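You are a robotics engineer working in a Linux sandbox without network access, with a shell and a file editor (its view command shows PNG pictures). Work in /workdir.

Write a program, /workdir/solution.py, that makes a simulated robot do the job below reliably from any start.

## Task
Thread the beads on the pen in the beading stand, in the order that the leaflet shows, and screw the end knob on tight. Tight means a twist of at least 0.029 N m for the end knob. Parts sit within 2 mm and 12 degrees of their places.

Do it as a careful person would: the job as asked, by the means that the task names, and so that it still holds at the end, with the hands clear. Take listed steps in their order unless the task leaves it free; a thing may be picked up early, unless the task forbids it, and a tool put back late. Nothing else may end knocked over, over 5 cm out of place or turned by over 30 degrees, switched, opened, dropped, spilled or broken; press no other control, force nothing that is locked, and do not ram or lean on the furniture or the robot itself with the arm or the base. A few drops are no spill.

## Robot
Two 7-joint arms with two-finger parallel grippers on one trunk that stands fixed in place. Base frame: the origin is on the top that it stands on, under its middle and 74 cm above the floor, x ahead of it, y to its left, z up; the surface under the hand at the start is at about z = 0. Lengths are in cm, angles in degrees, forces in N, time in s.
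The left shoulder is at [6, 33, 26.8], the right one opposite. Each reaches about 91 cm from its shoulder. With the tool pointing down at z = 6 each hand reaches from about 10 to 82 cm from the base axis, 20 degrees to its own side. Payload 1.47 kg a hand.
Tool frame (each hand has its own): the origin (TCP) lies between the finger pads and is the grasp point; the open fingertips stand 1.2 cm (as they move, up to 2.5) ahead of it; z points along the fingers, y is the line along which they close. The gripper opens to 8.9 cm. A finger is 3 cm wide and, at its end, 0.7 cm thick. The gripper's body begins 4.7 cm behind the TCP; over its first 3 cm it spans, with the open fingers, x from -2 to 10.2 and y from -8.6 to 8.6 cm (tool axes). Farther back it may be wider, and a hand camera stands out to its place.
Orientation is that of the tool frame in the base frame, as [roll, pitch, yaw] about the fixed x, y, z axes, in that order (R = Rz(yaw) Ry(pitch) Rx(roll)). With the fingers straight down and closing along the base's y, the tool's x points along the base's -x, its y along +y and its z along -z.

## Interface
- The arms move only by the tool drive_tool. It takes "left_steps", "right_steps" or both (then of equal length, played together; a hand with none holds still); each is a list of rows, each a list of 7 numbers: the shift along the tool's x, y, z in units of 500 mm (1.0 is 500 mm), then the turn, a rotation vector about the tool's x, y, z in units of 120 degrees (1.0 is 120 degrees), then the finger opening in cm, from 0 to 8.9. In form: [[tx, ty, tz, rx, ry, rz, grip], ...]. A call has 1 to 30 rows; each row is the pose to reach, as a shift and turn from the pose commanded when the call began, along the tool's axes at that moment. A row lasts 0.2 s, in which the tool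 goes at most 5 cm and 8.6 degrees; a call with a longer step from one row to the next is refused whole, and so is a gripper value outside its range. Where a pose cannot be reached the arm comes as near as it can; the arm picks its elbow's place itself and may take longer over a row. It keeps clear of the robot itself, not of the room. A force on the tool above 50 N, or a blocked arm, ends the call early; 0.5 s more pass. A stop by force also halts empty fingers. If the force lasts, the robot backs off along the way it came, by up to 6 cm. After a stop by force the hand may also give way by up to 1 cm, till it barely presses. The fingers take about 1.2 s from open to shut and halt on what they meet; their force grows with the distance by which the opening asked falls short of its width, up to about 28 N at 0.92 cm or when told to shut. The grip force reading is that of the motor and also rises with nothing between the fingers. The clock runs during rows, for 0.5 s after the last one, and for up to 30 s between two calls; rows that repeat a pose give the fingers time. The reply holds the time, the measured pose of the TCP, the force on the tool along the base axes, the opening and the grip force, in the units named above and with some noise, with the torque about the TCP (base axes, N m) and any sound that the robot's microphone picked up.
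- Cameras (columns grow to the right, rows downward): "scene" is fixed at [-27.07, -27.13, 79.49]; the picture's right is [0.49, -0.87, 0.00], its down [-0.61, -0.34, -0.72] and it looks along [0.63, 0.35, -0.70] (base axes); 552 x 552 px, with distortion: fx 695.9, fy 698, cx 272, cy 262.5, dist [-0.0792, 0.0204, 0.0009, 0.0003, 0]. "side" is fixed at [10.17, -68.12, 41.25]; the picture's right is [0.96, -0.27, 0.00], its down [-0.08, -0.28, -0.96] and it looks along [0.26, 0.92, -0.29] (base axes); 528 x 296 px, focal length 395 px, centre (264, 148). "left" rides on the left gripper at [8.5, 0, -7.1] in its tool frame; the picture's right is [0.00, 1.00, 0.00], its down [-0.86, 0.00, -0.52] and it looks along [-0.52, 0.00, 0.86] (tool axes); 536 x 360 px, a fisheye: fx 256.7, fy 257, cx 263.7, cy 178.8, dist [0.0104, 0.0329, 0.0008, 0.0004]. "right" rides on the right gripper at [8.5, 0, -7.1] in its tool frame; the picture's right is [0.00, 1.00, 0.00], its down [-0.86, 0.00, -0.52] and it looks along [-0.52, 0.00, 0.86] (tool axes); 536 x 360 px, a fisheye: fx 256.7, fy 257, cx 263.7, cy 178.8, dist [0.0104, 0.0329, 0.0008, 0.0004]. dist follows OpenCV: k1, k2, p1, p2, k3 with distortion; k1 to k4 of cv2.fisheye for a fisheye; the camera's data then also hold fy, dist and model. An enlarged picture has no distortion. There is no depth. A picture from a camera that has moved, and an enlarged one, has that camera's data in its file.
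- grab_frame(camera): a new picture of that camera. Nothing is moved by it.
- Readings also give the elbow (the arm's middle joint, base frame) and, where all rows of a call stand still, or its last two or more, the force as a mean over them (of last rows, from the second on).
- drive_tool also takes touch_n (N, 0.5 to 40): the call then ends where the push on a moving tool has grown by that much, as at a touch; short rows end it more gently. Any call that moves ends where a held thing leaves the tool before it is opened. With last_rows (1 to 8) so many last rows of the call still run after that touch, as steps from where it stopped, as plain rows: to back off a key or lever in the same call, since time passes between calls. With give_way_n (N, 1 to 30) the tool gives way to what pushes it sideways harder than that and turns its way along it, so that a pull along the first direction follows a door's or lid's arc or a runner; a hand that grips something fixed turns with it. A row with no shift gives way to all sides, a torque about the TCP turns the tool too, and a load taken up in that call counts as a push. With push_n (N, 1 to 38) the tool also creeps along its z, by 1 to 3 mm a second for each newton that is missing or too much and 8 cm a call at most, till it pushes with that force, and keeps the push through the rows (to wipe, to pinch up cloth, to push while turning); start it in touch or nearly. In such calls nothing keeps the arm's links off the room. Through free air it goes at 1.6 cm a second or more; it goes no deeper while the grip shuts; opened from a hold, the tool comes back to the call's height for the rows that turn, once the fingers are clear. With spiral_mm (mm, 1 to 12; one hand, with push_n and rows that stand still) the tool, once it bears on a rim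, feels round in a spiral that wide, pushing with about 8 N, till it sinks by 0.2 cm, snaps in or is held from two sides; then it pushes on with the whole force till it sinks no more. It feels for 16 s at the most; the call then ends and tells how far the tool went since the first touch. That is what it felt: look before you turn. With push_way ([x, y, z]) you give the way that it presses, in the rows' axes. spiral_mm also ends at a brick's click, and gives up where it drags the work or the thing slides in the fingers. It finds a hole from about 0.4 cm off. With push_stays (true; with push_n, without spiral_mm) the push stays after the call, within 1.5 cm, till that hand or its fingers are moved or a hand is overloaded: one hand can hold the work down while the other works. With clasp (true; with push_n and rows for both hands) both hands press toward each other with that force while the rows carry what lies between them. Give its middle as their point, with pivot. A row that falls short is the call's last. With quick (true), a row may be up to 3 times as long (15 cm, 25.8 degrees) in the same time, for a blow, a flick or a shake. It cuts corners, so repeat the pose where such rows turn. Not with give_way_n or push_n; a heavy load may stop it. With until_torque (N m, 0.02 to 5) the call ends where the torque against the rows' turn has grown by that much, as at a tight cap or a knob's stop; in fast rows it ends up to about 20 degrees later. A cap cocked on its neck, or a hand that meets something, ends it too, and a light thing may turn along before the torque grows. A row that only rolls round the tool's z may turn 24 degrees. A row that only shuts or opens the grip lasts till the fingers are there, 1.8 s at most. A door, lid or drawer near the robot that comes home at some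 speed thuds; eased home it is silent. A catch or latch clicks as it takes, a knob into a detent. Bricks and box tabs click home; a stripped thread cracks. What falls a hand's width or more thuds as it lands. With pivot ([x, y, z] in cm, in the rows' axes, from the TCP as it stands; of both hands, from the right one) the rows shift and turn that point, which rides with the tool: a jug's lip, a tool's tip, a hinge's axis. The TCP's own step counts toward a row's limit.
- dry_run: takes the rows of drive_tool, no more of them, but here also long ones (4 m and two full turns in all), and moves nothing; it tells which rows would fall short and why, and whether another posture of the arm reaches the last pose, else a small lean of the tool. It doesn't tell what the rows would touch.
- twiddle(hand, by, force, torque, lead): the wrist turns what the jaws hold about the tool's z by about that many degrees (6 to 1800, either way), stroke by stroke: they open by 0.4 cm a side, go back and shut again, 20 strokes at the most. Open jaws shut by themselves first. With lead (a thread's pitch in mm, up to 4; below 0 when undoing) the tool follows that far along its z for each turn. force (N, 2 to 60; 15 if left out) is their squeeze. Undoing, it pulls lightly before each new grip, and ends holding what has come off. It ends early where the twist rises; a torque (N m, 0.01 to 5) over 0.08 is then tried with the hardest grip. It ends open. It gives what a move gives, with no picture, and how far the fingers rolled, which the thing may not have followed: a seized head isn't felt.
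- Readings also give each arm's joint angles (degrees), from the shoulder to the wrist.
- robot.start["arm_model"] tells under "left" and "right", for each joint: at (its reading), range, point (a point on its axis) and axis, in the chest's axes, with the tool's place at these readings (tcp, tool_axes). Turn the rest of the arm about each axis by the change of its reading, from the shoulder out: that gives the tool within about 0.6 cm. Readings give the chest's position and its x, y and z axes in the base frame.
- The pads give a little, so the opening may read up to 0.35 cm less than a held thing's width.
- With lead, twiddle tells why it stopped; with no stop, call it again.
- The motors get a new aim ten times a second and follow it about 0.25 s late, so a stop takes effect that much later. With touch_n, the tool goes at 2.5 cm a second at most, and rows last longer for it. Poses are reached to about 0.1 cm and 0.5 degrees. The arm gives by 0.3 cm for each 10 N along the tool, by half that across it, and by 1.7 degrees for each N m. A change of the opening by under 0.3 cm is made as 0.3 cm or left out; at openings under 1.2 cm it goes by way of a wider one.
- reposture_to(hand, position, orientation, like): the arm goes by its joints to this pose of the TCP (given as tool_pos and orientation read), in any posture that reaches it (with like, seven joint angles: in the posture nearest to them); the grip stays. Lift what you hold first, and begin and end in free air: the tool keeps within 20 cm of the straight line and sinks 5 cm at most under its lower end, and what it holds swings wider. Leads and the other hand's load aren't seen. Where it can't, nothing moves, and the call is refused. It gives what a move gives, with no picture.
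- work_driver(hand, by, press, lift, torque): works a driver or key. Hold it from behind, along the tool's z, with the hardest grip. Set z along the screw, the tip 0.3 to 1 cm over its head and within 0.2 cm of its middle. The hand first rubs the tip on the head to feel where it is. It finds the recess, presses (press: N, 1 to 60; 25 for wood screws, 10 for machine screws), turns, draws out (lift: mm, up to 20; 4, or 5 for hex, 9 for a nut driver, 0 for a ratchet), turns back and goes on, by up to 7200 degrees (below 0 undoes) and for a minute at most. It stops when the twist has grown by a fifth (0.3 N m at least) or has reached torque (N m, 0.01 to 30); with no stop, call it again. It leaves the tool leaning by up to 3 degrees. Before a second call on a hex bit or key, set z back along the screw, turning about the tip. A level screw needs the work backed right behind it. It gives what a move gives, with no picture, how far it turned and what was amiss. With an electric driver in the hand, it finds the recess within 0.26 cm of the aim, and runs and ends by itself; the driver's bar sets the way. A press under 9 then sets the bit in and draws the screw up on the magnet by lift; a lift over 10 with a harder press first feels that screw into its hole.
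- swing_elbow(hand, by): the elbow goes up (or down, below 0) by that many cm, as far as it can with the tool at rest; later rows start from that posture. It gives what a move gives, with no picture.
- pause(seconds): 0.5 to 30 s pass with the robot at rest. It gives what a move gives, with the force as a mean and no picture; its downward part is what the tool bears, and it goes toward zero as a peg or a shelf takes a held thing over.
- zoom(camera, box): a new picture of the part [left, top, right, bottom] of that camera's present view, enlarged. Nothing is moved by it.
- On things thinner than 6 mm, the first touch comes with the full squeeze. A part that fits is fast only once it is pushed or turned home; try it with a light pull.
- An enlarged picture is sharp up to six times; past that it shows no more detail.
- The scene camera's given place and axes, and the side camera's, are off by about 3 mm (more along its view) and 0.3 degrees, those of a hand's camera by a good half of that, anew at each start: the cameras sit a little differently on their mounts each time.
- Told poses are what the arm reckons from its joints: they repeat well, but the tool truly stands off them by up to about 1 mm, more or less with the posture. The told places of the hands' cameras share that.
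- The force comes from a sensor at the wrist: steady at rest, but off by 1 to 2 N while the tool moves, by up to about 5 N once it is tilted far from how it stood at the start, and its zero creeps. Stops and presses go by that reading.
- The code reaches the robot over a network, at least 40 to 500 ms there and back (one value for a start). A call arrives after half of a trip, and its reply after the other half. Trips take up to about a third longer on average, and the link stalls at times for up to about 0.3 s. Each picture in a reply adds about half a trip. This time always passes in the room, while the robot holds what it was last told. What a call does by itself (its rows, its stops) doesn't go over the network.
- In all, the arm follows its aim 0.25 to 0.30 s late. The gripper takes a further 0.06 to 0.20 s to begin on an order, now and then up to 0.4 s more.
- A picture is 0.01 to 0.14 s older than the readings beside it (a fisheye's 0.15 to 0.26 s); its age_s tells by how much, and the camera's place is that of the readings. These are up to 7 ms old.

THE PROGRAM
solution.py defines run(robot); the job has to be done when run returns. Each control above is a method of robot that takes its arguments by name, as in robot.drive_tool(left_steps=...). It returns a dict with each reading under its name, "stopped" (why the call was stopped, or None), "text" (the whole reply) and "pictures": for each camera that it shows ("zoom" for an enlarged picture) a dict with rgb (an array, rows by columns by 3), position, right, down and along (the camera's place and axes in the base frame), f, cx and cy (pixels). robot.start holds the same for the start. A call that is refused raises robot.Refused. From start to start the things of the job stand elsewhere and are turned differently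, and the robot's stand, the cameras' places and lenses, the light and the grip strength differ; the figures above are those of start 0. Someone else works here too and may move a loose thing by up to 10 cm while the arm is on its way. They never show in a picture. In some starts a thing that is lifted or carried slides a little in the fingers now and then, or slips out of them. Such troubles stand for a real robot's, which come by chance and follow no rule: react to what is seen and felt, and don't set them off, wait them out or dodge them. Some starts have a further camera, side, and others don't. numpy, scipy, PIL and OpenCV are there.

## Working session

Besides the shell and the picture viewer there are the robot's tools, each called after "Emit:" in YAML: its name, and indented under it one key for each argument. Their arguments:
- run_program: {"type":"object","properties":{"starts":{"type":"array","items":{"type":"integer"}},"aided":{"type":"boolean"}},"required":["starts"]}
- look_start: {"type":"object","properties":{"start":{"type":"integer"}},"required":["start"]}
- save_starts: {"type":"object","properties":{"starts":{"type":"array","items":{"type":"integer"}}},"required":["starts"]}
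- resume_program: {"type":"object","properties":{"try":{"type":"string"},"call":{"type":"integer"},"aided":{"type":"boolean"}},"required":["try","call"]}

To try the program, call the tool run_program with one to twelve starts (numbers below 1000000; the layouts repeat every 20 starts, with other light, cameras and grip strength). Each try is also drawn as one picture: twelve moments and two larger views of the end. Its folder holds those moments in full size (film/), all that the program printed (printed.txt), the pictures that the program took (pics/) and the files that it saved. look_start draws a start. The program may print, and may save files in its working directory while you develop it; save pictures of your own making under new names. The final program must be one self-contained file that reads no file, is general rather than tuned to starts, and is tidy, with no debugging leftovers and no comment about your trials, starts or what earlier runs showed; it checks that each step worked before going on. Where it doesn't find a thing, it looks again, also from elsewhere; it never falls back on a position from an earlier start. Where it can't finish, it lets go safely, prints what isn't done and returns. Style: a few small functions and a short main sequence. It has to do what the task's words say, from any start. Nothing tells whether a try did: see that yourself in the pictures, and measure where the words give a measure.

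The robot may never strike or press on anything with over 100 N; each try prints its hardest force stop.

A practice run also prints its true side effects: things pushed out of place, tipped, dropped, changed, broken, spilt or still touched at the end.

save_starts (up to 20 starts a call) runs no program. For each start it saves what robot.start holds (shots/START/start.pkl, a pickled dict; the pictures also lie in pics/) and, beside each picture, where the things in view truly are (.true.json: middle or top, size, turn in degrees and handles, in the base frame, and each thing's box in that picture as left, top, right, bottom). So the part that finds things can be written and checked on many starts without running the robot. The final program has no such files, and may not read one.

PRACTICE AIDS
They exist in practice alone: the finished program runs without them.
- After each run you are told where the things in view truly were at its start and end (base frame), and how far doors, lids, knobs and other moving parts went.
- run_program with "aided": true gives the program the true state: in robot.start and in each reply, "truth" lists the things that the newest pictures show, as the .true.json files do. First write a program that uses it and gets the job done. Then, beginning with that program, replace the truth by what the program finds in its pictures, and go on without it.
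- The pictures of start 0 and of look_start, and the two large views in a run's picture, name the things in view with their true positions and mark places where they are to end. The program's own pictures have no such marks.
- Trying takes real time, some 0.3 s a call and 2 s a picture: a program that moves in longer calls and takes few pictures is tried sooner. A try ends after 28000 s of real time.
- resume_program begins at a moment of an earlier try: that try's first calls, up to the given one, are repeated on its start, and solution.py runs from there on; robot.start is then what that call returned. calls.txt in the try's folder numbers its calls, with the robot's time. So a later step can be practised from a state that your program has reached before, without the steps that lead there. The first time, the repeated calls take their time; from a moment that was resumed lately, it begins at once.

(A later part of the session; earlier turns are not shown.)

```bash
cd /workdir && sed -n 1,430p sol.py
```

```text
"""Threads the beads on the pen in the leaflet's order and screws the end knob on tight.

Lengths are in cm and angles in degrees, in the base frame. A pose is (x, y, z, yaw, pitch): the tool points
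down at pitch 0, its yaw is the way in which the hand camera stands out, and a pitch leans it to that side.
"""
from collections import namedtuple
from itertools import islice, product

import cv2
import numpy as np
from numpy.linalg import norm
from scipy.optimize import linear_sum_assignment
from scipy.spatial.transform import Rotation

X, Y, Z = np.eye(3)

Shape = namedtuple("Shape", "width height profile turn", defaults=[Rotation.identity()])
Part = namedtuple("Part", "name shape hue saturation")
Outline = namedtuple("Outline", "name z length width radius yaws")
Sighting = namedtuple("Sighting", "score yaw place")
Hold = namedtuple("Hold", "centre pitch")  # the part's middle in the tool's frame; the pitch that sets it upright


def mirrored(*half):
    return tuple((radius, sign * z) for radius, z in half for sign in (1, -1))


# The kit. A profile lists (radius, height over the middle) of a body that is round about z.
DISC = Shape(1.46, 0.75, mirrored((0.74, 0.14), (0.73, 0.265), (0.675, 0.34)))
SPACER = Shape(1.16, 0.5, mirrored((0.585, 0.115), (0.575, 0.19), (0.545, 0.235)))
BALL = Shape(2.0, 1.78, mirrored((0.985, 0.12), (0.968, 0.38), (0.864, 0.62), (0.697, 0.8), (0.493, 0.88)))
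CAP = Shape(1.28, 1.4, ((0.606, -0.7), (0.61, 0.18), (0.59, 0.4), (0.477, 0.58), (0.14, 0.7)))
BARREL = Shape(1.1, 1.3, mirrored((0.545, 0.45), (0.47, 0.63)))
BEADS = [Part("green disc", DISC, 133, 0.5), Part("blue disc", DISC, -137, 0.5),
         Part("purple disc", DISC, -98, 0.43), Part("red disc", DISC, -2, 0.55),
         Part("pink ball", BALL, -22, 0.4)] + 4 * [Part("gold spacer", SPACER, 38, 0.5)]
KNOB, SPARE = Part("end knob", CAP, 0, 0), Part("white or black barrel", BARREL, 0, 0)
BOARD = Outline("bead board", 0.4, 13, 5, 0, range(0, 180, 3))
STAND = Outline("beading stand", 0.8, 0, 0, 4.6, range(1))
LEAFLET = Outline("leaflet", 0, 21, 0, 0, range(-126, -53, 3))
PEGS = [(along, across) for along in np.linspace(-10.5, 10.5, 6) for across in (-2.3, 2.3)]
BOARD_TOP, PEG_TOP, STAND_TOP, COLLAR_TOP, ROD_TIP = 1.0, 2.2, 1.4, 9.35, 17.0

# The robot. Fixtures are (x, y, radius); the hand is taken as balls of HAND_RADIUS about points in the tool's frame.
FINGERTIPS, TRAVEL, DEEPEST = 2.5, 24, 13.2
FIXTURES = [(2, 0, 6.2), (6, 33, 7.2), (6, -33, 7.2)]
HAND = np.array([(0, y, -8) for y in (-5, -2.5, 0, 2.5, 5)] + [(3.5, 0, -8), (7, 0, -8), (0, 0, -18), (0, 0, -28)])
HAND_RADIUS = 3.8
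VIEWS = [(12, 8, 41, 0), (8, -2, 40, -30), (7, 14, 42, 25), (18, 6, 45, 0)]
ROD_VIEWS = [(4, 0), (2.5, 1), (6, 2), (4, 3), (2, 0), (3, 4), (5, 1), (2, 2.5)]
WORK_AREA = (23, -3)
NUDGES = [(0, 0), (-0.15, 0), (0.15, 0), (0, 0.15), (0, -0.15), (-0.3, 0), (0.3, 0)]
TIGHT = 0.036


class Unfinished(Exception):
    """A step of the job could not be done."""


def heading(yaw):
    return np.array([np.cos(np.radians(yaw)), np.sin(np.radians(yaw)), 0])


def bearing(way):
    return np.degrees(np.arctan2(way[1], way[0]))


def wrap(angle):
    return (angle + 180) % 360 - 180


def level(place, z):
    return np.array([place[0], place[1], z])


def pointing(yaw, pitch):
    return Rotation.from_euler("xyz", [180, pitch, yaw], degrees=True)


# ---------------------------------------------------------------- pictures

def project(picture, points):
    """Pixels of points in a fisheye picture or an enlarged one."""
    axes = np.array([picture["right"], picture["down"], picture["along"]])
    seen = (points - picture["position"]) @ axes.T
    if picture.get("model") == "fisheye":
        off_axis = np.hypot(seen[..., 0], seen[..., 1]) + 1e-9
        angle = np.arctan2(off_axis, seen[..., 2])
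        scale = angle * np.polyval([*picture["dist"][::-1], 1], angle ** 2) / off_axis
    else:
        scale = 1 / np.maximum(seen[..., 2], 1e-3)
    focal = picture["f"], picture.get("fy", picture["f"])
    return (seen[..., :2] * scale[..., None] * focal + (picture["cx"], picture["cy"])).astype(np.float32)


def flatten(picture, centre, half, scale, across=X, up=Y):
    """A square of a plane as seen from straight on, at scale pixels per cm, and the pixels' places."""
    steps = np.arange(-half * scale, half * scale + 1) / scale
    points = centre + steps[:, None, None] * across + steps[:, None] * up
    image = cv2.remap(picture["rgb"], project(picture, points), None, cv2.INTER_LINEAR)
    return image.astype(np.float32), points


def colour(rgb):
    """Hue and saturation as the angle and length of a complex number."""
    return rgb @ np.exp(2j * np.pi * np.arange(3) / 3) / (rgb.max(-1) + 1e-3)


def shares(picture, centre, half):
    """The typical shares of red, green and blue around centre, whatever the light and shade."""
    image = flatten(picture, centre, half, 12)[0] + 1
    return np.median(image / image.mean(2, keepdims=True), (0, 1))


def colour_error(picture, centre, part, on_board):
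    """How far the colour at centre, taken against the grey of a place on the board, is from the part's."""
    tint = colour(shares(picture, centre, 0.5) / shares(picture, level(on_board, BOARD.z), 2))
    return abs(tint - part.saturation * np.exp(1j * np.radians(part.hue)))


def hue_error(picture, centre, bead):
    return abs(wrap(np.angle(colour(shares(picture, centre, 0.45)), deg=True) - bead.hue))


def silhouette(picture, centre, shape):
    """Evenly spread points on the shape's outline as the camera sees it, and their normals there."""
    circle = np.array([heading(angle) for angle in range(0, 360, 3)])
    surface = shape.turn.apply(np.vstack([radius * circle + z * Z for radius, z in shape.profile]))
    pixels = project(picture, centre + surface)
    hull = cv2.convexHull(pixels, returnPoints=False)[:, 0]
    hull = np.r_[hull, hull[0]]
    length = np.r_[0, np.cumsum(norm(np.diff(pixels[hull], axis=0), axis=1))]
    even = np.linspace(0, length[-1], 90, endpoint=False)
    points = np.array([np.interp(even, length, axis) for axis in surface[hull].T]).T
    pixels = project(picture, centre + points)
    tangents = np.roll(pixels, 1, 0) - np.roll(pixels, -1, 0)
    return points, tangents[:, ::-1] * (1, -1) / (norm(tangents, axis=1, keepdims=True) + 1e-6)


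def gradients(picture, blur):
    """The picture's relative change of colour to the right and downward, kept in it for the next use."""
    if blur not in picture:
        image = cv2.GaussianBlur(np.float32(picture["rgb"]), (0, 0), blur)
        picture[blur] = [np.gradient(image, axis=axis) / image.mean() for axis in (1, 0)]
    return picture[blur]


def edge_scores(picture, centres, shape, blur):
    """For each centre, how well edges in the picture follow the shape's outline (1 at best)."""
    points, normals = silhouette(picture, centres.mean(0), shape)
    pixels = project(picture, centres[:, None] + points)
    gx, gy = (cv2.remap(gradient, pixels, None, cv2.INTER_LINEAR) for gradient in gradients(picture, blur))
    nx, ny = normals.T[:, :, None].astype(np.float32)
    across, along = norm(gx * nx + gy * ny, axis=2), norm(gx * ny - gy * nx, axis=2)
    return ((across - along) / (across + along + 0.025)).mean(1)


def fit_shape(pictures, shape, guess, reach):
    """The score and the place of the shape's best fit within reach (x, y, z) of a guess."""
    centre = guess
    for step, blur in ((0.065, 2.5), (0.02, 1.5), (0.008, 1.2)):
        axes = [np.arange(-int(r / step), int(r / step) + 1) * step for r in reach]
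        centres = centre + np.stack(np.meshgrid(*axes), -1).reshape(-1, 3)
        scores = np.mean([edge_scores(picture, centres, shape, blur) for picture in pictures], 0)
        centre, reach = centres[scores.argmax()], np.minimum(reach, 3 * step)
    return scores.max(), centre


def beyond(outline, yaw, x, y):
    """How far outside an outline, turned to that yaw, points lie that are given from its middle."""
    cos, sin, _ = heading(yaw)
    box = np.maximum(abs(x * cos + y * sin) - outline.length, abs(y * cos - x * sin) - outline.width)
    return np.hypot(x, y) - outline.radius if outline.radius else box


def match_outline(picture, outline, centre=WORK_AREA, half=45, scale=3):
    """Where the outline best parts a grey thing from the green table around it."""
    image, points = flatten(picture, level(centre, outline.z), half, scale)
    seen = image.any(2) & (points[..., 0] > 3)
    green = cv2.GaussianBlur(np.log(image + 8) @ np.float32([-0.5, 1, -0.5]), (0, 0), 0.7)
    green -= np.percentile(green[seen], 70)
    table = np.float32(np.interp(green, [-0.36, -0.24, -0.08, -0.03], [0, -0.5, -0.5, 0.5]) * seen)
    size = int((outline.length + outline.radius + 2) * scale)
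    steps = np.arange(-size, size + 1) / scale
    sightings = []
    for yaw in outline.yaws:
        outside = beyond(outline, yaw, steps[:, None], steps)
        kernel = np.clip(outside * scale, -1, 1) * (abs(outside) * scale < 4)
        kernel /= np.where(kernel > 0, kernel[kernel > 0].sum(), -kernel[kernel < 0].sum())
        scores = cv2.filter2D(table, -1, np.float32(kernel), borderType=cv2.BORDER_CONSTANT)
        best = np.unravel_index(scores.argmax(), scores.shape)
        sightings.append(Sighting(scores[best], yaw, points[best]))
    return max(sightings, key=lambda sighting: sighting.score)


def leaflet_axes(yaw):
    """The ways across and up the leaflet's face, which leans back by 30 degrees."""
    return np.array([heading(yaw), 0.5 * heading(yaw + 90) + 0.866 * Z])


def match_leaflet(picture, board):
    """Where, behind the board, the leaflet's foot and sides best part bright paper from green table."""
    bright_and_grey = np.log(np.float32(picture["rgb"]) + 8) @ np.float32([[1.7, 17], [0, -34], [1.7, 17]])
    cues = cv2.GaussianBlur(bright_and_grey, (0, 0), 1)
    places = level(board.place, 0) + np.mgrid[5:38, -20:45, 0:1].reshape(3, -1).T
    rims = [[(u, margin) for u in range(-20, 21, 2)]
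            + [(side * (LEAFLET.length - margin), v) for side in (-1, 1) for v in range(2, 12)]
            for margin in (0.9, -0.9)]
    sightings = []
    for yaw in LEAFLET.yaws:
        inside, outside = (cv2.remap(cues, project(picture, places[:, None] + rim @ leaflet_axes(yaw)), None,
                                     cv2.INTER_LINEAR, borderValue=(np.nan, np.nan)) for rim in rims)
        scores = np.nan_to_num(np.clip((inside - outside).min(2), 0, 1)).mean(1)
        sightings.append(Sighting(scores.max(), yaw, places[scores.argmax()]))
    return max(sightings, key=lambda sighting: sighting.score)


def icon_colours(picture, leaflet, scale=6):
    """Colours of the part icons in the leaflet's steps 2 to 10, which stand in rows of five."""
    across, up = leaflet_axes(leaflet.yaw)
    image, _ = flatten(picture, leaflet.place + 22 * up, 30, scale, across, up)
    image = cv2.GaussianBlur(image, (0, 0), 0.25 * scale)
    paper = cv2.morphologyEx(image, cv2.MORPH_CLOSE, np.ones((4 * scale + 1,) * 2))
    colours = colour(image / (paper + 1))
    strength = np.float32(abs(colours) * (image / (paper + 1)).max(2))
    steps = np.arange(1, len(BEADS) + 1)
    grid = np.int32(scale * (30 + np.c_[7.97 * (steps % 5) - 12.8, 4.5 - 8.85 * (steps // 5)]))
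    shifts = np.mgrid[-4 * scale:4 * scale, -2 * scale:2 * scale].reshape(2, -1).T
    nearby = cv2.dilate(strength, np.ones((scale + 1,) * 2))
    grid += max(shifts, key=lambda shift: np.log(nearby[tuple((grid + shift).T)] + 0.02).sum())
    cells = [np.s_[u - scale:u + scale, v - scale:v + scale] for u, v in grid]
    return np.array([colours[cell].flat[strength[cell].argmax()] for cell in cells])


# ---------------------------------------------------------------- the arm

class Arm:
    def __init__(self, robot, hand):
        self.robot, self.hand, self.reading = robot, hand, robot.start
        self.side = 1 if hand == "left" else -1
        self.shoulder = np.array([6, 33 * self.side, 0])
        self.yaw, self.pitch, self.grip = 180, 0, 8.9
        self.camera_error, self.last_grasp = np.zeros(3), None
        self.mount = self.frame(), self.place, self.turn

    def read(self, name):
        return np.array(self.reading[f"{self.hand}_{name}"])

    @property
    def place(self):
        return self.read("tool_pos")

    @property
    def turn(self):
        return Rotation.from_euler("xyz", self.read("orientation"), degrees=True)

    @property
    def pose(self):
        x, y, z = self.turn.apply(np.eye(3))
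        return np.r_[self.place, self.yaw + wrap(bearing(y) + 90 - self.yaw), bearing([-z[2], -x[2]])]

    def rows(self, poses):
        back = self.turn.inv()
        return [[*back.apply(pose[:3] - self.place) / 50,
                 *(back * pointing(*pose[3:])).as_rotvec(degrees=True) / 120, self.grip] for pose in poses]

    def steps(self, rows):
        return {f"{self.hand}_steps": np.array(rows, float).tolist()}

    def drive(self, rows, **guard):
        self.reading = self.robot.drive_tool(**self.steps(rows), **guard)

    @staticmethod
    def line(start, goal, shift, turn):
        count = int(max(norm((goal - start)[:3]) / shift, norm((goal - start)[3:]) / turn)) + 1
        return list(np.linspace(start, goal, count + 1)[1:])

    def reaches(self, *goals):
        """Whether the tool can go through these poses."""
        poses = [self.pose]
        for goal in goals:
            poses += self.line(poses[-1], np.array(goal), 30, 60)
        return "every row is in reach" in self.robot.dry_run(**self.steps(self.rows(poses[1:])))["text"]

    def lowest(self, place):
        """How low the tool gets over a place before the elbow is fully folded."""
        out = norm((place - self.shoulder)[:2]) - 7.6
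        return 2.1 + np.sqrt(max(16 ** 2 - out ** 2, 0))

    def move(self, place, yaw=None, pitch=None, step=4, **guard):
        """Goes straight to a pose and tells whether the tool got there."""
        goal = np.r_[place, self.yaw if yaw is None else yaw, self.pitch if pitch is None else pitch]
        for _ in range(4):
            poses = self.line(self.pose, goal, step, 6)
            self.drive(self.rows((poses + [goal])[:29]), **guard)
            self.yaw, self.pitch = poses[:29][-1][3:]
            if len(poses) <= 29 or self.reading["stopped"]:
                break
        return norm(self.place - place) < 0.3 and norm((self.pose - goal)[3:]) < 3

    def rise(self, z=TRAVEL):
        for _ in range(3):
            if self.place[2] > z - 0.3 or self.move(level(self.place, z)):
                return
        raise Unfinished("the hand could not be raised")

    def roll(self, angle, sink=0):
        """Turns the tool clockwise about its z, and returns the torque about the vertical once it rests."""
        turns = np.linspace(0, angle, int(abs(angle) / 16) + 2)[1:]
        self.drive([[0, 0, sink / 50, 0, 0, turn / 120, self.grip] for turn in [*turns, angle]])
        self.yaw -= angle
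        return self.read("wrist_torque")[2]

    def reposture(self, place, yaw, pitch, like):
        """Goes to a pose in the posture nearest to those joint angles, and tells whether it could."""
        try:
            self.reading = self.robot.reposture_to(hand=self.hand, position=np.float64(place).tolist(),
                                                   orientation=[180, pitch, float(yaw)], like=like)
        except self.robot.Refused:
            return False
        self.yaw, self.pitch = yaw, pitch
        return True

    def park(self):
        self.rise(42)
        if not self.reposture([25, 58 * self.side, 44], 0, 0, [30, -50, -40, 104, -32, 114, -13]):
            raise Unfinished(f"the {self.hand} arm could not be parked")

    def overlook(self, place, yaw, pitch=0):
        """Goes to a pose high up, in a posture that leaves the wrist room to turn."""
        self.rise()
        self.move(place, pitch=0)
        swing = float(-self.side * bearing(place - self.shoulder))
        return self.reposture(place, yaw, pitch, [swing, -30, 0, 110, 0, 90, float(swing + self.side * yaw)])

        self.grip = opening
        self.drive([[0, 0, 0, 0, 0, 0, opening]])

    def holds(self, shape):
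        return abs(self.read("opening") - shape.width) < 0.13

    def corrected(self, picture):
        return {**picture, "position": picture["position"] - self.turn.apply(self.camera_error)}

    def frame(self):
        return self.corrected(self.robot.grab_frame(camera=self.hand)["pictures"][self.hand])

    def zoom(self, point, half):
        """An enlarged picture that reaches half pixels of the hand's camera to each side of a point."""
        picture, place, turn = self.mount
        pixel = project(picture, place + (turn * self.turn.inv()).apply(point - self.place))
        u, v = np.clip(pixel, half, np.array(picture["rgb"].shape[1::-1]) - half - 1).astype(int).tolist()
        reply = self.robot.zoom(camera=self.hand, box=[u - half, v - half, u + half, v + half])
        return self.corrected(reply["pictures"]["zoom"])


# ---------------------------------------------------------------- finding things

def survey(arm, scene, attempt=0):
    """Finds the board, the stand and the leaflet anew; each attempt begins at another viewpoint."""
    found = {}
    for *offset, yaw in np.roll(VIEWS, -attempt, 0):
        arm.overlook(level(scene[BOARD].place if BOARD in scene else WORK_AREA, 0) + offset, yaw)
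        picture = arm.frame()
        for outline in {BOARD, STAND} - set(found):
            if (sighting := match_outline(picture, outline)).score > 0.6:
                found[outline] = sighting
        if BOARD in found and (sighting := match_leaflet(picture, found[BOARD])).score > 0.4:
            found[LEAFLET] = sighting
        scene.update(found)
        if len(found) == 3:
            return
    for outline in {BOARD, STAND, LEAFLET} - set(scene):
        raise Unfinished(f"the {outline.name} was not found")


def read_leaflet(arm, scene):
    """The beads in the order of the leaflet's steps."""
    for attempt in range(len(VIEWS)):
        survey(arm, scene, attempt)
        facing = scene[LEAFLET].yaw - 90
        middle = scene[LEAFLET].place + 22 * leaflet_axes(scene[LEAFLET].yaw)[1]
        views = {yaw: level(middle + 24 * heading(yaw), 41) for yaw in range(facing - 45, facing + 46, 15)}
        yaw = sorted(views, key=lambda yaw: abs(norm((views[yaw] - arm.shoulder)[:2]) - 35)
                     + abs(yaw - facing) / 3)[attempt]
        if arm.overlook(views[yaw], yaw, 30):
            icons = icon_colours(arm.zoom(middle, 165), scene[LEAFLET])
            errors = abs(wrap(np.angle(icons, deg=True)[:, None] - [bead.hue for bead in BEADS]))
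            steps, beads = linear_sum_assignment(errors ** 2)
            if errors[steps, beads].max() < 25 and abs(icons).min() > 0.12:
                return [BEADS[bead] for bead in beads]
    raise Unfinished("the leaflet could not be read")


def peg_places(board):
    return [board.place + u * heading(board.yaw) + v * heading(board.yaw + 90) for u, v in PEGS]


def on_peg(peg, part):
    return level(peg, PEG_TOP + part.shape.height / 2)


def needs_right_arm(left, right, scene):
    """Whether the pen stands too near to the left arm while the right one gets down to every peg."""
    return left.lowest(scene[STAND].place) > DEEPEST and max(map(right.lowest, peg_places(scene[BOARD]))) < 3.8


def leaflet_gap(points, scene):
    """How far in front of the leaflet's face the points lie, on the level."""
    return (scene[LEAFLET].place - points) @ heading(scene[LEAFLET].yaw + 90) + 0.577 * points[:, 2]


def post_gap(points, posts):
    """How far the points lie from the nearest of some upright posts, each given as (x, y, radius)."""
    return np.min([norm(points[:, :2] - (x, y), axis=1) - radius for x, y, radius in posts], 0)


def hand_points(pose):
    return pose[:3] + pointing(*pose[3:]).apply(HAND)


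def clearance(pose, scene):
    """The least room, up to 4 cm, between the hand at this pose and the things that stand around."""
    points = hand_points(pose)
    posts = FIXTURES + ([(*scene[STAND].place[:2], 1.4)] if pose[2] < DEEPEST else [])
    return min(np.min([post_gap(points, posts), leaflet_gap(points, scene) - 2.2]) - HAND_RADIUS, 4)


def reachable(arm, pose, scene):
```

```bash
cd /workdir && sed -n 430,900p sol.py
```

```text
def reachable(arm, pose, scene):
    """Whether the hand can go over a pose, straight down to it and up again; a tilted one must pass the leaflet."""
    low = max(pose[2], arm.lowest(pose[:3]))
    if abs(pose[4]) > 30 and any(leaflet_gap(hand_points(step), scene).min() < HAND_RADIUS + 1.5
                                 for step in arm.line(np.r_[pose[:3], arm.pose[3:]], pose, 30, 15)):
        return False
    return arm.reaches(*[[*level(pose, z), *pose[3:]] for z in (TRAVEL, low, low + 2, low + 5, TRAVEL)])


def poses_at(arm, place, scene, pitch=0, shun=None):
    """Yields the poses at a place that are within reach, those first that leave the hand the most room."""
    outward, most = bearing(place - arm.shoulder), 180 if abs(pitch) > 30 else 105
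    poses = [np.r_[place, outward + turn, pitch] for turn in range(-most, most + 1, 15)
             if shun is None or abs(outward + turn - shun) > 70]
    poses.sort(key=lambda pose: abs(pose[3] - outward) / 100 - clearance(pose, scene))
    return (pose for pose in poses if reachable(arm, pose, scene))


def hover(arm, place, scene, pitch=0, shun=None):
    """Goes over a place at the best yaw that is far from the shunned one, and tells whether it could."""
    return any(arm.move(level(pose, TRAVEL), *pose[3:]) for pose in poses_at(arm, place, scene, pitch, shun))


def look_twice(arm, point, place, spread):
    """Two enlarged pictures of a point, taken with the TCP to either side of a place, where it ends."""
    pictures = []
    for side in (-spread, spread):
        arm.move(place + side * heading(arm.yaw + 90))
        pictures.append(arm.zoom(point, 45))
    arm.move(place)
    return pictures


def find_tip(arm, top, scene, shun=None):
    """Goes over the pen and finds the tip of its rod, which stands out of a stack that ends at top."""
    length = min(ROD_TIP - top - 0.25, 1.2)
    rod = Shape(0.24, length, ((0.117, -length), (0.117, -0.1), (0.04, 0)))
    for attempt, (spread, back) in enumerate(ROD_VIEWS):
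        guess = level(scene[STAND].place, ROD_TIP)
        if hover(arm, level(guess, DEEPEST), scene, shun=shun):
            pictures = look_twice(arm, guess - Z, level(guess, TRAVEL) - back * heading(arm.yaw), spread)
            _, tip = fit_shape(pictures, rod, guess, (1, 1, 0.7))
            if all(fit_shape([picture], rod, tip, (0.06, 0.06, 0))[0] > 0.38 for picture in pictures):
                return level(tip, ROD_TIP)
        survey(arm, scene, attempt)
    raise Unfinished("the pen's rod was not found")


def calibrate(arm, top, scene):
    """Learns how far the hand's camera sits beside its told place, by sighting the rod's tip at two yaws."""
    for _ in range(3):
        first, first_turn = find_tip(arm, top, scene), arm.turn.as_matrix()
        second, second_turn = find_tip(arm, top, scene, arm.yaw), arm.turn.as_matrix()
        error = np.linalg.solve((first_turn - second_turn)[:2, :2], (first - second)[:2])
        if norm(error) < 0.8:
            arm.camera_error[:2] += error
            return
    raise Unfinished("the pen does not stand still")


def likeness(picture, part, guess, reach, on_board):
    """How much the thing near a guess looks like the upright part, by shape and colour, and its place."""
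    score, centre = fit_shape([picture], part.shape, guess, (reach, reach, 0))
    return score - 2 * max(colour_error(picture, centre, part, on_board), 0.13), centre


def likely_places(arm, part, scene):
    """The places on the board that look most like the part; of those that look alike, the nearest to the pen first."""
    _, yaw, place = scene[BOARD]
    picture = arm.zoom(place, 90)
    scene[BOARD] = match_outline(picture, BOARD._replace(yaws=np.arange(yaw - 3, yaw + 3.1, 0.5)), place, 17, 8)
    fits = [likeness(picture, part, on_peg(peg, part), 0.25, peg) for peg in peg_places(scene[BOARD])]
    alike = max(score for score, _ in fits) - 0.15
    fits.sort(key=lambda fit: (-min(fit[0], alike), norm(fit[1] - scene[STAND].place)))
    return [centre for _, centre in fits[:4]]


def inspect(arm, part, guess):
    """The exact place of the part, or None if something else lies there.

    As the part's height is known, this also tells how far the hand's camera sits under its told place.
    """
    pictures = look_twice(arm, guess, level(guess, DEEPEST), 4)
    likenesses = {kind: np.mean([likeness(picture, kind, on_peg(guess, kind), 0.6, guess)[0] for picture in pictures])
                  for kind in {*BEADS, KNOB, SPARE}}
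    score, centre = fit_shape(pictures, part.shape, guess, (0.7, 0.7, 0.7))
    if likenesses[part] < max(likenesses.values()) - 0.08 or score < 0.26:
        return None
    arm.camera_error[2] += guess[2] - centre[2]
    return level(centre, guess[2])


def stray_places(arm, part, scene):
    """The small spots around the board and the stand, other than the pegs, that look most like the part."""
    middle = level(scene[BOARD].place + scene[STAND].place, 2) / 2
    picture = arm.zoom(middle, 130)
    image, points = flatten(picture, middle, 32, 8)
    contrast = norm(np.log(image + 8) - np.log(cv2.medianBlur(np.uint8(image), 31) + 8.0), axis=2)
    blobs = cv2.GaussianBlur(contrast, (0, 0), 3) - cv2.GaussianBlur(contrast, (0, 0), 8)
    spots = points[(blobs == cv2.dilate(blobs, np.ones((9, 9)))) & (blobs > 0.05) & (points[..., 0] > 4)]
    pegs = [(*(peg + (peg - picture["position"]) / 25)[:2], 0.8) for peg in peg_places(scene[BOARD])]
    fits = [likeness(picture, part, spot, 0.3, scene[BOARD].place)
            for spot in spots[(post_gap(spots, FIXTURES + pegs) > 0) & (leaflet_gap(spots, scene) > 0.5)]]
    return [centre for _, centre in sorted(fits, key=lambda fit: -fit[0])[:4]]


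def ground(place, scene):
    """The height of what is under a place: the board, the stand's foot or the table."""
    return max(top * (beyond(outline, scene[outline].yaw, *(place - scene[outline].place)[:2]) < 0.25)
               for outline, top in ((BOARD, BOARD_TOP), (STAND, STAND_TOP)))


def fit_lie(pictures, shape, guess, floor, reach):
    """The score, the middle, and the tilt and bearing of the axis of the shape's best fit as it rests on a floor."""
    fits = []
    for tilt, towards in [(0, 0), *product((70, 90) if shape is BALL else (90,), range(0, 360, 10))]:
        middle = level(guess, floor + (shape.width if tilt else shape.height) / 2)
        turned = shape._replace(turn=Rotation.from_euler("yz", [tilt, towards], degrees=True))
        score, centre = fit_shape(pictures, turned, middle, (reach, reach, 0.2))
        fits.append((score - tilt / 3000, level(centre, middle[2]), tilt, towards))
    return max(fits, key=lambda fit: fit[0])


def inspect_stray(arm, part, guess, scene):
    """The exact middle of a fallen part and the tilt and bearing of its axis, or None if it is not there."""
    if not hover(arm, level(guess, 5), scene):
        return None
    pictures = look_twice(arm, guess, level(guess, ROD_TIP + 3.5), 6)
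    arm.rise()
    _, rough = fit_shape(pictures, part.shape, level(guess, 1), (1, 1, 1))
    score, centre, tilt, towards = fit_lie(pictures, part.shape, rough, ground(rough, scene), 0.4)
    higher, _ = fit_shape(pictures, part.shape, level(guess, PEG_TOP + 0.6), (1.3, 1.3, 0.3))
    if score < max(0.29, higher) or min(norm((centre - peg)[:2]) for peg in peg_places(scene[BOARD])) < 0.7:
        return None
    if part is not KNOB and min(hue_error(picture, centre, part) for picture in pictures) > 20:
        return None
    return centre, tilt, towards


# ---------------------------------------------------------------- picking up

def grasp(arm, place):
    """Goes down to a place and shuts the fingers; tells whether it got there."""
    arrived = arm.move(place + 3 * Z, touch_n=8) and arm.move(place, step=0.5, touch_n=3)
    if arrived:
        arm.set_grip(0)
        arm.last_grasp = arm.pose
    return arrived


def lift(arm, centre, pitch):
    """Lifts the grasped part, whose middle is at centre, and returns how it lies in the hand."""
    hold = Hold(arm.turn.inv().apply(centre - arm.place), pitch)
    arm.move(arm.place + 2 * Z, step=0.5)
    arm.rise()
    return hold


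def let_go(arm):
    """Sets a part that is still held back where it was taken, and lifts the open hand clear."""
    if arm.grip == 0 and arm.read("opening") > 0.4:
        arm.move(level(arm.place, TRAVEL))
        arm.move(level(arm.last_grasp, TRAVEL), *arm.last_grasp[3:])
        arm.move(arm.last_grasp[:3], touch_n=3)
    arm.set_grip(min(arm.read("opening") + 1, 8.9))
    arm.move(level(arm.place, max(arm.place[2], TRAVEL)))


def take_from_peg(arm, part, guess, scene):
    """Picks the part off its peg and returns the hold, or None."""
    height = PEG_TOP + FINGERTIPS - (0.2 if part is KNOB else 0.7)
    arm.set_grip(part.shape.width + 1.4)
    if hover(arm, level(guess, height), scene) and (centre := inspect(arm, part, guess)) is not None:
        arm.move(level(centre, DEEPEST))
        if grasp(arm, level(centre, height)) and arm.holds(part.shape):
            return lift(arm, centre, 0)
        arm.set_grip(part.shape.width + 1.4)
    arm.rise()
    return None


def finger_room(pose, part, scene):
    """The least room, up to 0.5 cm, between the open fingertips at this pose and the things on the table."""
    side = part.shape.width / 2 + 0.8
    tips = pose[:3] + pointing(*pose[3:]).apply(list(product(np.linspace(-1.5, 1.5, 7), (-side, side), [FINGERTIPS])))
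    posts = [(*scene[STAND].place[:2], 1.8)] + [(*peg[:2], 0.8) for peg in peg_places(scene[BOARD])]
    gaps = [beyond(outline, scene[outline].yaw, *(tips - scene[outline].place).T[:2])
            for outline in (BOARD, STAND) if tips[:, 2].min() < 0.7]
    return min(np.min([*gaps, post_gap(tips, posts), leaflet_gap(tips, scene) + 0.5]) - 0.4, 0.5)


def stray_grasps(arm, part, centre, tilt, towards, scene):
    """Poses for a grasp of a fallen part, the best first, each with the pitch that would set the part upright.

    That pitch is None for a grasp that only serves to move the part out of a tight spot.
    """
    outward, turns, grasps = bearing(centre - arm.shoulder), range(-150, 151, 15), []
    ways = [(turn, 0, 0, 0) for turn in turns if not tilt]
    for sign in (1, -1):
        if tilt and next(poses_at(arm, level(scene[STAND].place, ROD_TIP), scene, sign * tilt), None) is not None:
            ways.append((wrap(towards + 90 + 90 * sign - outward), 0.7 * sign, 0, sign * tilt))
    ways += product(turns, (0, 0.8, -0.8, 1.2, -1.2), (0, 12, 24), [None])
    for turn, x, pitch, upright in ways:
        depth = centre[2] - ground(centre, scene) - 0.04 - (1.5 - x) * np.radians(pitch)
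        pose = np.r_[centre - pointing(outward + turn, pitch).apply([x, 0, FINGERTIPS - depth]), outward + turn, pitch]
        if depth > 0.1 and clearance(pose, scene) > 0:
            cost = (upright is None) + abs(x) / 3 + pitch / 30 + abs(turn) / 500 - 2 * finger_room(pose, part, scene)
            grasps.append((cost, pose, upright))
    return [(pose, upright) for _, pose, upright in sorted(grasps, key=lambda entry: entry[0])]


def put_aside(arm, scene, height):
    """Lets the held part go, turned another way, at the roomiest place beside the board, and returns that."""
    _, yaw, middle = scene[BOARD]
    places = np.array([level(middle, height) + u * heading(yaw) + v * heading(yaw + 90)
                       for u, v in product(range(-9, 10, 3), (-9, 9))])
    posts = FIXTURES + [(*scene[STAND].place[:2], 2), (*arm.shoulder[:2], 12)]
    place = places[np.minimum(post_gap(places, posts), leaflet_gap(places, scene)).argmax()]
    arm.rise()
    if hover(arm, place, scene, arm.last_grasp[4], arm.last_grasp[3]):
        arm.last_grasp = np.r_[place, arm.yaw, arm.pitch]
    let_go(arm)
    return arm.last_grasp[:3] + pointing(*arm.last_grasp[3:]).apply(2 * Z)


def take_stray(arm, part, guess, scene, tries=4):
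    """Picks up a part that has fallen on the table, the board or the stand's foot; returns the hold, or None."""
    arm.set_grip(part.shape.width + 0.9)
    if not (found := inspect_stray(arm, part, guess, scene)):
        return None
    within_reach = (way for way in stray_grasps(arm, part, *found, scene)[:40] if reachable(arm, way[0], scene))
    for pose, upright in islice(within_reach, 8):
        if arm.move(level(pose, TRAVEL), *pose[3:]) and grasp(arm, pose[:3]):
            if upright is not None and arm.holds(part.shape):
                return lift(arm, found[0], upright)
            if min(part.shape[:2]) - 0.3 < arm.read("opening") < norm(part.shape[:2]):
                guess = put_aside(arm, scene, pose[2] - ground(found[0], scene) + 0.1)
            arm.set_grip(part.shape.width + 0.9)
            arm.rise()
            return take_stray(arm, part, guess, scene, tries - 1) if tries > 1 else None
        arm.rise()
    return None


def pick(arm, part, scene):
    """Finds the part, on the board's pegs or else around them, picks it up and returns how it lies in the hand."""
    searches = (likely_places, take_from_peg), (stray_places, take_stray)
    for attempt, (places, take) in product(range(len(VIEWS)), searches):
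        survey(arm, scene, attempt)
        for guess in places(arm, part, scene):
            if hold := take(arm, part, guess, scene):
                return hold
    raise Unfinished(f"the {part.name} could not be picked up")


# ---------------------------------------------------------------- the job

def seen_in_hand(arm, part, hold):
    """The middle of the held part in the tool's frame; it may have slid since it was grasped."""
    shape = part.shape._replace(turn=arm.turn * pointing(0, hold.pitch).inv())
    expected = arm.place + arm.turn.apply(hold.centre)
    picture = arm.zoom(expected, 40)
    _, centre = fit_shape([picture], shape, expected, (0.7, 0.7, 0))
    slide = (centre - expected) @ heading(arm.yaw)
    if abs(slide) < 0.25:
        centre -= 0.75 * slide * heading(arm.yaw)
    else:
        _, centre = fit_shape([picture], shape, expected, (0.7, 0.7, 0.7))
    return arm.turn.inv().apply(centre - arm.place)


def pen_follows(arm, tip):
    """Lifts the hand a little and sets it down again; tells whether the threaded beads came along."""
    beads, start = tip - 2.5 * Z, arm.place
    before = arm.zoom(beads, 45)
    arm.move(start + 0.8 * Z, step=0.3)
    after, lift = arm.zoom(beads, 45), arm.place - start
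    arm.move(start, step=0.3, touch_n=2)
    first, stayed, followed = (colour(flatten(picture, centre, 1, 12, heading(arm.yaw + 90), Z)[0][8:17] + 20)
                               for picture, centre in ((before, beads), (after, beads), (after, beads + lift)))
    return norm(followed - first) < 0.65 * norm(stayed - first)


def lower_on_rod(arm, part, centre, tip, top):
    """Lowers the part, whose middle is given in the tool's frame, on the rod's tip; tells whether it went on."""
    contact = tip + part.shape.height / 2 * Z - arm.turn.apply(centre)
    floor = contact[2] if arm.pitch else max(top + FINGERTIPS + 0.1, DEEPEST, arm.lowest(tip))
    arm.move(contact + 0.7 * Z, touch_n=4)
    arm.move(level(contact, min(floor, contact[2] - 0.8)), step=0.3, touch_n=2)
    return arm.holds(part.shape) and (pen_follows(arm, tip) if part is KNOB else arm.place[2] < contact[2] - 0.5)


def set_on_rod(arm, part, hold, top, scene):
    """Sets the held part on the rod, over the stack that ends at top, and returns the rod's tip.

    Returns None if the part has fallen, or if it would not go on and was put aside.
    """
    for nudge in NUDGES:
        tip, yaw = find_tip(arm, top, scene), arm.yaw
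        if not arm.holds(part.shape):
            break
        centre = seen_in_hand(arm, part, hold)
        if hold.pitch and not hover(arm, tip, scene, hold.pitch):
            break
        went_on = lower_on_rod(arm, part, centre, tip + pointing(arm.yaw, 0).apply([*nudge, 0]), top)
        if went_on:
            arm.set_grip(part.shape.width + 1.2)
        arm.rise()
        arm.move(level(tip, TRAVEL), yaw, 0)
        if went_on:
            return tip
    if arm.read("opening") > 0.4:
        put_aside(arm, scene, FINGERTIPS + 1)
    return None


def seen_on_rod(arm, bead, middle):
    """Whether the bead lies on the rod with its middle there, as seen from above or from either side."""
    for side in (0, 3, -3):
        arm.move(level(middle, ROD_TIP + 4) + side * heading(arm.yaw + 90))
        picture = arm.zoom(middle, 45)
        score, centre = fit_shape([picture], bead.shape, middle, (0.4, 0.4, 0.15))
        if score - hue_error(picture, centre, bead) / 300 > 0.38:
            return True
    return False


def thread(arm, bead, top, scene):
    """Threads a bead on the stack whose top is at that height."""
    for _ in range(3):
        tip = set_on_rod(arm, bead, pick(arm, bead, scene), top, scene)
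        if tip is not None and seen_on_rod(arm, bead, level(tip, top + bead.shape.height / 2)):
            return
    raise Unfinished(f"the {bead.name} is not on the rod")


def free_yaws(arm, place, scene):
    """The highest and the lowest yaw to which the hand can turn at this place."""
    ends = []
    for step in (15, -15):
        yaw = arm.yaw
        while (abs(yaw - arm.yaw) < 90 and clearance(np.r_[place, yaw + step, 0], scene) > 0
               and arm.reaches([*place, yaw + step + np.sign(step) * 8, 0])):
            yaw += step
        ends.append(yaw)
    return ends


def screw_down(arm, tip, scene):
    """Turns the knob on the rod, stroke by stroke, till the twist is high in two steps running.

    A light press keeps the pen and its stand from turning along. Returns False if the knob is not there.
    """
    place, press = level(tip, ROD_TIP + 2.1), 0.15
    if not arm.move(place, touch_n=4):
        raise Unfinished("the hand does not get around the end knob")
    high, low = free_yaws(arm, place, scene)
    arm.move(place, high)
    twists = [0]
    for _ in range(int(3200 / max(high - low, 15))):
        slack = arm.roll(arm.yaw - high, -press)
        arm.set_grip(0)
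        gripped, idle = arm.holds(KNOB.shape), np.mean([slack, arm.roll(0, press)])
        while gripped and arm.yaw > low + 1 and min(twists[-2:]) < TIGHT:
            twists.append(arm.roll(min(arm.yaw - low, 30 if twists[-1] < TIGHT / 2 else 15)) - idle)
        arm.set_grip(2.4)
        if not gripped or min(twists[-2:]) >= TIGHT:
            return gripped
    raise Unfinished("the end knob does not get tight")


def fasten(arm, top, scene):
    """Screws the end knob on tight over the stack whose top is at that height."""
    for _ in range(3):
        tip = set_on_rod(arm, KNOB, pick(arm, KNOB, scene), top, scene)
        if tip is not None and screw_down(arm, tip, scene):
            return
    raise Unfinished("the end knob is not on the rod")


def assemble(arm, undone, scene):
    """Puts the parts on the pen one after the other, and strikes each off the list once it is there."""
    top = COLLAR_TOP + sum(part.shape.height for part in BEADS + [KNOB]) - sum(part.shape.height for part in undone)
    arm.set_grip(3.2)
    calibrate(arm, top, scene)
    while undone[0] is not KNOB:
        thread(arm, undone[0], top, scene)
        top += undone.pop(0).shape.height
    fasten(arm, top, scene)


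def change_arms(arms, scene):
    let_go(arms[0])
    arms[0].park()
    arms.reverse()
    survey(arms[0], scene)


def run(robot):
    arms, scene, undone = [Arm(robot, "left"), Arm(robot, "right")], {}, BEADS + [KNOB]
    try:
        arms[1].park()
        arms[0].rise(42)
        undone = read_leaflet(arms[0], scene) + [KNOB]
        if needs_right_arm(*arms, scene):
            change_arms(arms, scene)
        try:
            assemble(arms[0], undone, scene)
        except Unfinished as reason:
            print(f"The other hand takes over: {reason}.")
            change_arms(arms, scene)
            assemble(arms[0], undone, scene)
        print("The beads are threaded and the end knob is tight.")
    except (Unfinished, robot.Refused) as reason:
        print(f"Stopped: {reason}. Not done: {', '.join(part.name for part in undone)}.")
    let_go(arms[0])
    arms[0].move(level(arms[0].place, 32))
```

```bash
cd /workdir && sed -n 1055,1115p runs/038_start502/log.txt | cut -c1-260; ls runs/038_start502 | head -20; ls runs/038_start502/film 2>/dev/null
```

```text
  reachable  [ 28.6   -4.76   2.54 -90.     0.  ]  = True
    #630 drive l t1160.8 [28.57, -4.79, 23.97] [-179.9, 0.2, -90.1] F [0.2, 0.3, -0.7] Tz 0.0 op 2.25 j [ 40  -6  18 122   2  64 -32]  
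    #631 drive l t1169.4 [28.52, -4.77, 5.51] [179.9, -0.2, -90.0] F [-0.3, 0.1, -0.5] Tz 0.0 op 2.25 j [ 41  12  18 135  -6  34 -26]  
    #632 drive l t1171.8 [28.59, -4.77, 2.55] [-180.0, 0.3, -90.0] F [0.1, 0.2, -0.1] Tz 0.0 op 2.25 j [ 42  17  16 135 -10  30 -24]  
    #633 drive l t1173.5 [28.58, -4.78, 2.55] [-180.0, 0.3, -90.0] F [0.2, 0.2, -0.5] Tz 0.0 op 1.24 j [ 42  17  16 135 -10  30 -24]  
  grasp  [28.6  -4.76  2.54] = True
    #634 drive l t1175.7 [28.64, -4.8, 4.56] [-180.0, -0.3, -90.0] F [0.4, 0.7, -0.4] Tz 0.0 op 1.24 j [ 41  14  18 135  -7  32 -26]  
    #635 drive l t1178.0 [28.69, -4.8, 24.01] [179.8, 0.0, -89.9] F [0.0, 0.2, -1.0] Tz 0.01 op 1.2 j [ 38  -6  20 121   2  65 -33]  
  pick  end knob  = ([ 0.69 -0.02  1.91] 90)
set_on_rod>  end knob ([ 0.69 -0.02  1.91] 90) 16.130 
  reachable  [ 28.33  28.    13.2  -12.62   0.  ]  = True
    #637 drive l t1181.4 [28.5, 17.87, 23.99] [-179.9, -0.1, -36.7] F [-0.2, 0.5, -0.7] Tz 0.01 op 0.0 j [ 27 -42   6 150   4  72  -7] STOP stopped in row 10 (left hand): the held thing left the tool; the commanded pose is now the measured one 
  reachable  [ 28.33  28.    13.2  -27.62   0.  ]  = True
    #639 drive l t1183.9 [28.26, 28.04, 24.0] [-179.8, -0.2, -27.6] F [-0.2, 0.1, -0.7] Tz 0.0 op 0.0 j [ 18 -52  -4 155  -3  77 -12]  
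  hover  [28.33 28.   13.2 ]  = True
    #640 drive l t1185.5 [26.52, 24.45, 23.99] [-180.0, 0.3, -27.7] F [0.2, 0.3, -0.8] Tz 0.0 op 0.0 j [ 21 -53   2 156   1  78  -6]  
    pic z/152_find_tip ([28.33 28.   16.  ] 45)
    #642 drive l t1188.1 [30.22, 31.55, 24.01] [-180.0, -0.2, -27.3] F [0.2, 0.3, -1.0] Tz 0.0 op 0.0 j [ 15 -49  -9 154  -7  75 -17]  
    pic z/153_find_tip ([28.33 28.   16.  ] 45)
    #644 drive l t1190.7 [28.24, 27.98, 23.97] [179.9, 0.2, -27.7] F [0.3, 0.4, -0.7] Tz 0.0 op 0.0 j [ 17 -52  -4 155  -3  77 -12]  
  fit_shape ( ) ROD [28.33 28.   17.  ] (1 1 0.700) = (0.577 [28.16 27.4  16.91])
  fit_shape () ROD [28.16 27.4  16.91] (0.060 0.060 0) = (0.657 [28.15 27.41 16.91])
  fit_shape () ROD [28.16 27.4  16.91] (0.060 0.060 0) = (0.578 [28.17 27.39 16.91])
  find_tip  16.130  = [28.16 27.4  17.  ]
  set_on_rod  end knob ([ 0.69 -0.02  1.91] 90) 16.130  = None
PRINT The other hand takes over: the end knob is not on the rod.
    #645 drive l t1193.1 [28.25, 28.01, 23.97] [179.9, 0.2, -27.7] F [0.5, 0.4, -0.8] Tz 0.0 op 1.01 j [ 17 -52  -4 155  -3  77 -12]  
    #646 drive l t1194.6 [28.25, 28.01, 23.97] [179.9, 0.2, -27.7] F [0.5, 0.3, -0.5] Tz 0.01 op 1.01 j [ 17 -52  -4 155  -3  77 -12]  
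  let_go  = None
    #647 drive l t1196.8 [28.19, 28.01, 42.09] [-179.9, -0.3, -27.7] F [0.0, 0.5, -0.7] Tz 0.0 op 1.01 j [ 18 -44  -2 121  -2 103 -12]  
    #648 repos l t1198.9 [24.99, 58.01, 43.97] [179.8, -0.1, -0.1] F [0.4, 0.2, -0.6] Tz 0.01 op 1.01 j [ 27 -48 -40 105 -31 112 -15]  
    #649 drive r t1203.8 [35.77, 11.73, 40.96] [-180.0, 0.1, 0.0] F [0.3, 0.0, 0.2] Tz -0.02 op 8.88 j [40 17 22 66 -6 98 60]  
    #650 repos r t1205.5 [35.69, 11.67, 41.03] [-179.9, 0.0, -0.1] F [0.1, 0.3, 0.3] Tz -0.02 op 8.88 j [55 16  2 67  0 98 57]  
    pic z/154_survey ()
  match_outline  beading stand = (0.865 0 [28.33 28.    0.8 ])
  match_outline  bead board = (0.952 60 [23.67  3.67  0.4 ])
  match_leaflet  (0.952 60 [23.67  3.67  0.4 ]) = (0.663 -81 [46.67 18.67  0.  ])
  change_arms ( )  = None
    #652 drive r t1208.9 [35.67, 11.68, 41.0] [-179.9, 0.0, 0.0] F [0.0, 0.2, 0.2] Tz -0.02 op 3.23 j [55 16  2 67  0 97 57]  
calibrate>  16.130 
  reachable  [28.33 28.   13.2  69.89  0.  ]  = True
    #654 drive r t1213.0 [28.27, 27.93, 23.97] [-180.0, 0.2, 69.9] F [0.0, -0.1, 0.1] Tz -0.02 op 3.23 j [62 39 14 61 -9 81  4]  
  hover  [28.33 28.   13.2 ]  = True
    #655 drive r t1214.6 [32.18, 26.66, 23.96] [-179.9, 0.1, 69.8] F [0.0, 0.2, 0.0] Tz -0.02 op 3.23 j [58 40 14 60 -9 82  1]  
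    pic z/155_find_tip ([28.33 28.   16.  ] 45)
    #657 drive r t1217.3 [24.53, 29.34, 24.02] [179.8, -0.4, 70.0] F [0.1, -0.2, 0.2] Tz -0.02 op 3.23 j [ 65  39  15  61 -10  81   8]  
    pic z/156_find_tip ([28.33 28.   16.  ] 45)
    #659 drive r t1219.8 [28.36, 28.02, 23.92] [-179.9, 0.2, 69.9] F [-0.1, -0.5, 0.2] Tz -0.02 op 3.23 j [62 40 15 60 -9 82  4]  
  fit_shape ( ) ROD [28.33 28.   17.  ] (1 1 0.700) = (0.580 [27.98 27.88 17.16])
  fit_shape () ROD [27.98 27.88 17.16] (0.060 0.060 0) = (0.645 [28.02 27.92 17.16])
  fit_shape () ROD [27.98 27.88 17.16] (0.060 0.060 0) = (0.644 [27.98 27.88 17.16])
  find_tip  16.130  = [27.98 27.88 17.  ]
  reachable  [28.33 28.   13.2  -5.11  0.  ]  = True
    #661 drive r t1225.0 [28.29, 28.0, 24.05] [180.0, 0.1, -5.1] F [0.1, 0.1, 0.4] Tz -0.02 op 3.23 j [68 38  3 61 -2 81 76]  
  hover  [28.33 28.   13.2 ]  = True
    #662 drive r t1226.4 [27.93, 24.03, 24.06] [-179.9, 0.1, -5.1] F [-0.1, 0.1, 0.1] Tz -0.02 op 3.23 j [67 28  3 77 -1 75 75]  
    pic z/157_find_tip ([28.33 28.   16.  ] 45)
    #664 drive r t1229.4 [28.75, 31.82, 23.9] [179.9, -0.4, -5.1] F [-0.1, 0.3, 0.3] Tz -0.02 op 3.23 j [70 60  2 24 -2 97 76]  
    pic z/158_find_tip ([28.33 28.   16.  ] 45)
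    #666 drive r t1231.9 [28.35, 28.13, 24.1] [-179.8, 0.2, -5.1] F [0.0, -0.1, 0.1] Tz -0.02 op 3.23 j [68 39  3 60 -2 81 76]  
  fit_shape ( ) ROD [28.33 28.   17.  ] (1 1 0.700) = (0.618 [28.35 27.65 17.07])
calls.txt
film
film.png
log.txt
pics
printed.txt
sol_used.py
solution.py
z
00_0s.png
01_56s.png
02_110s.png
03_176s.png
04_278s.png
05_441s.png
06_676s.png
07_833s.png
08_1028s.png
09_1268s.png
10_1561s.png
11_1875s.png
```

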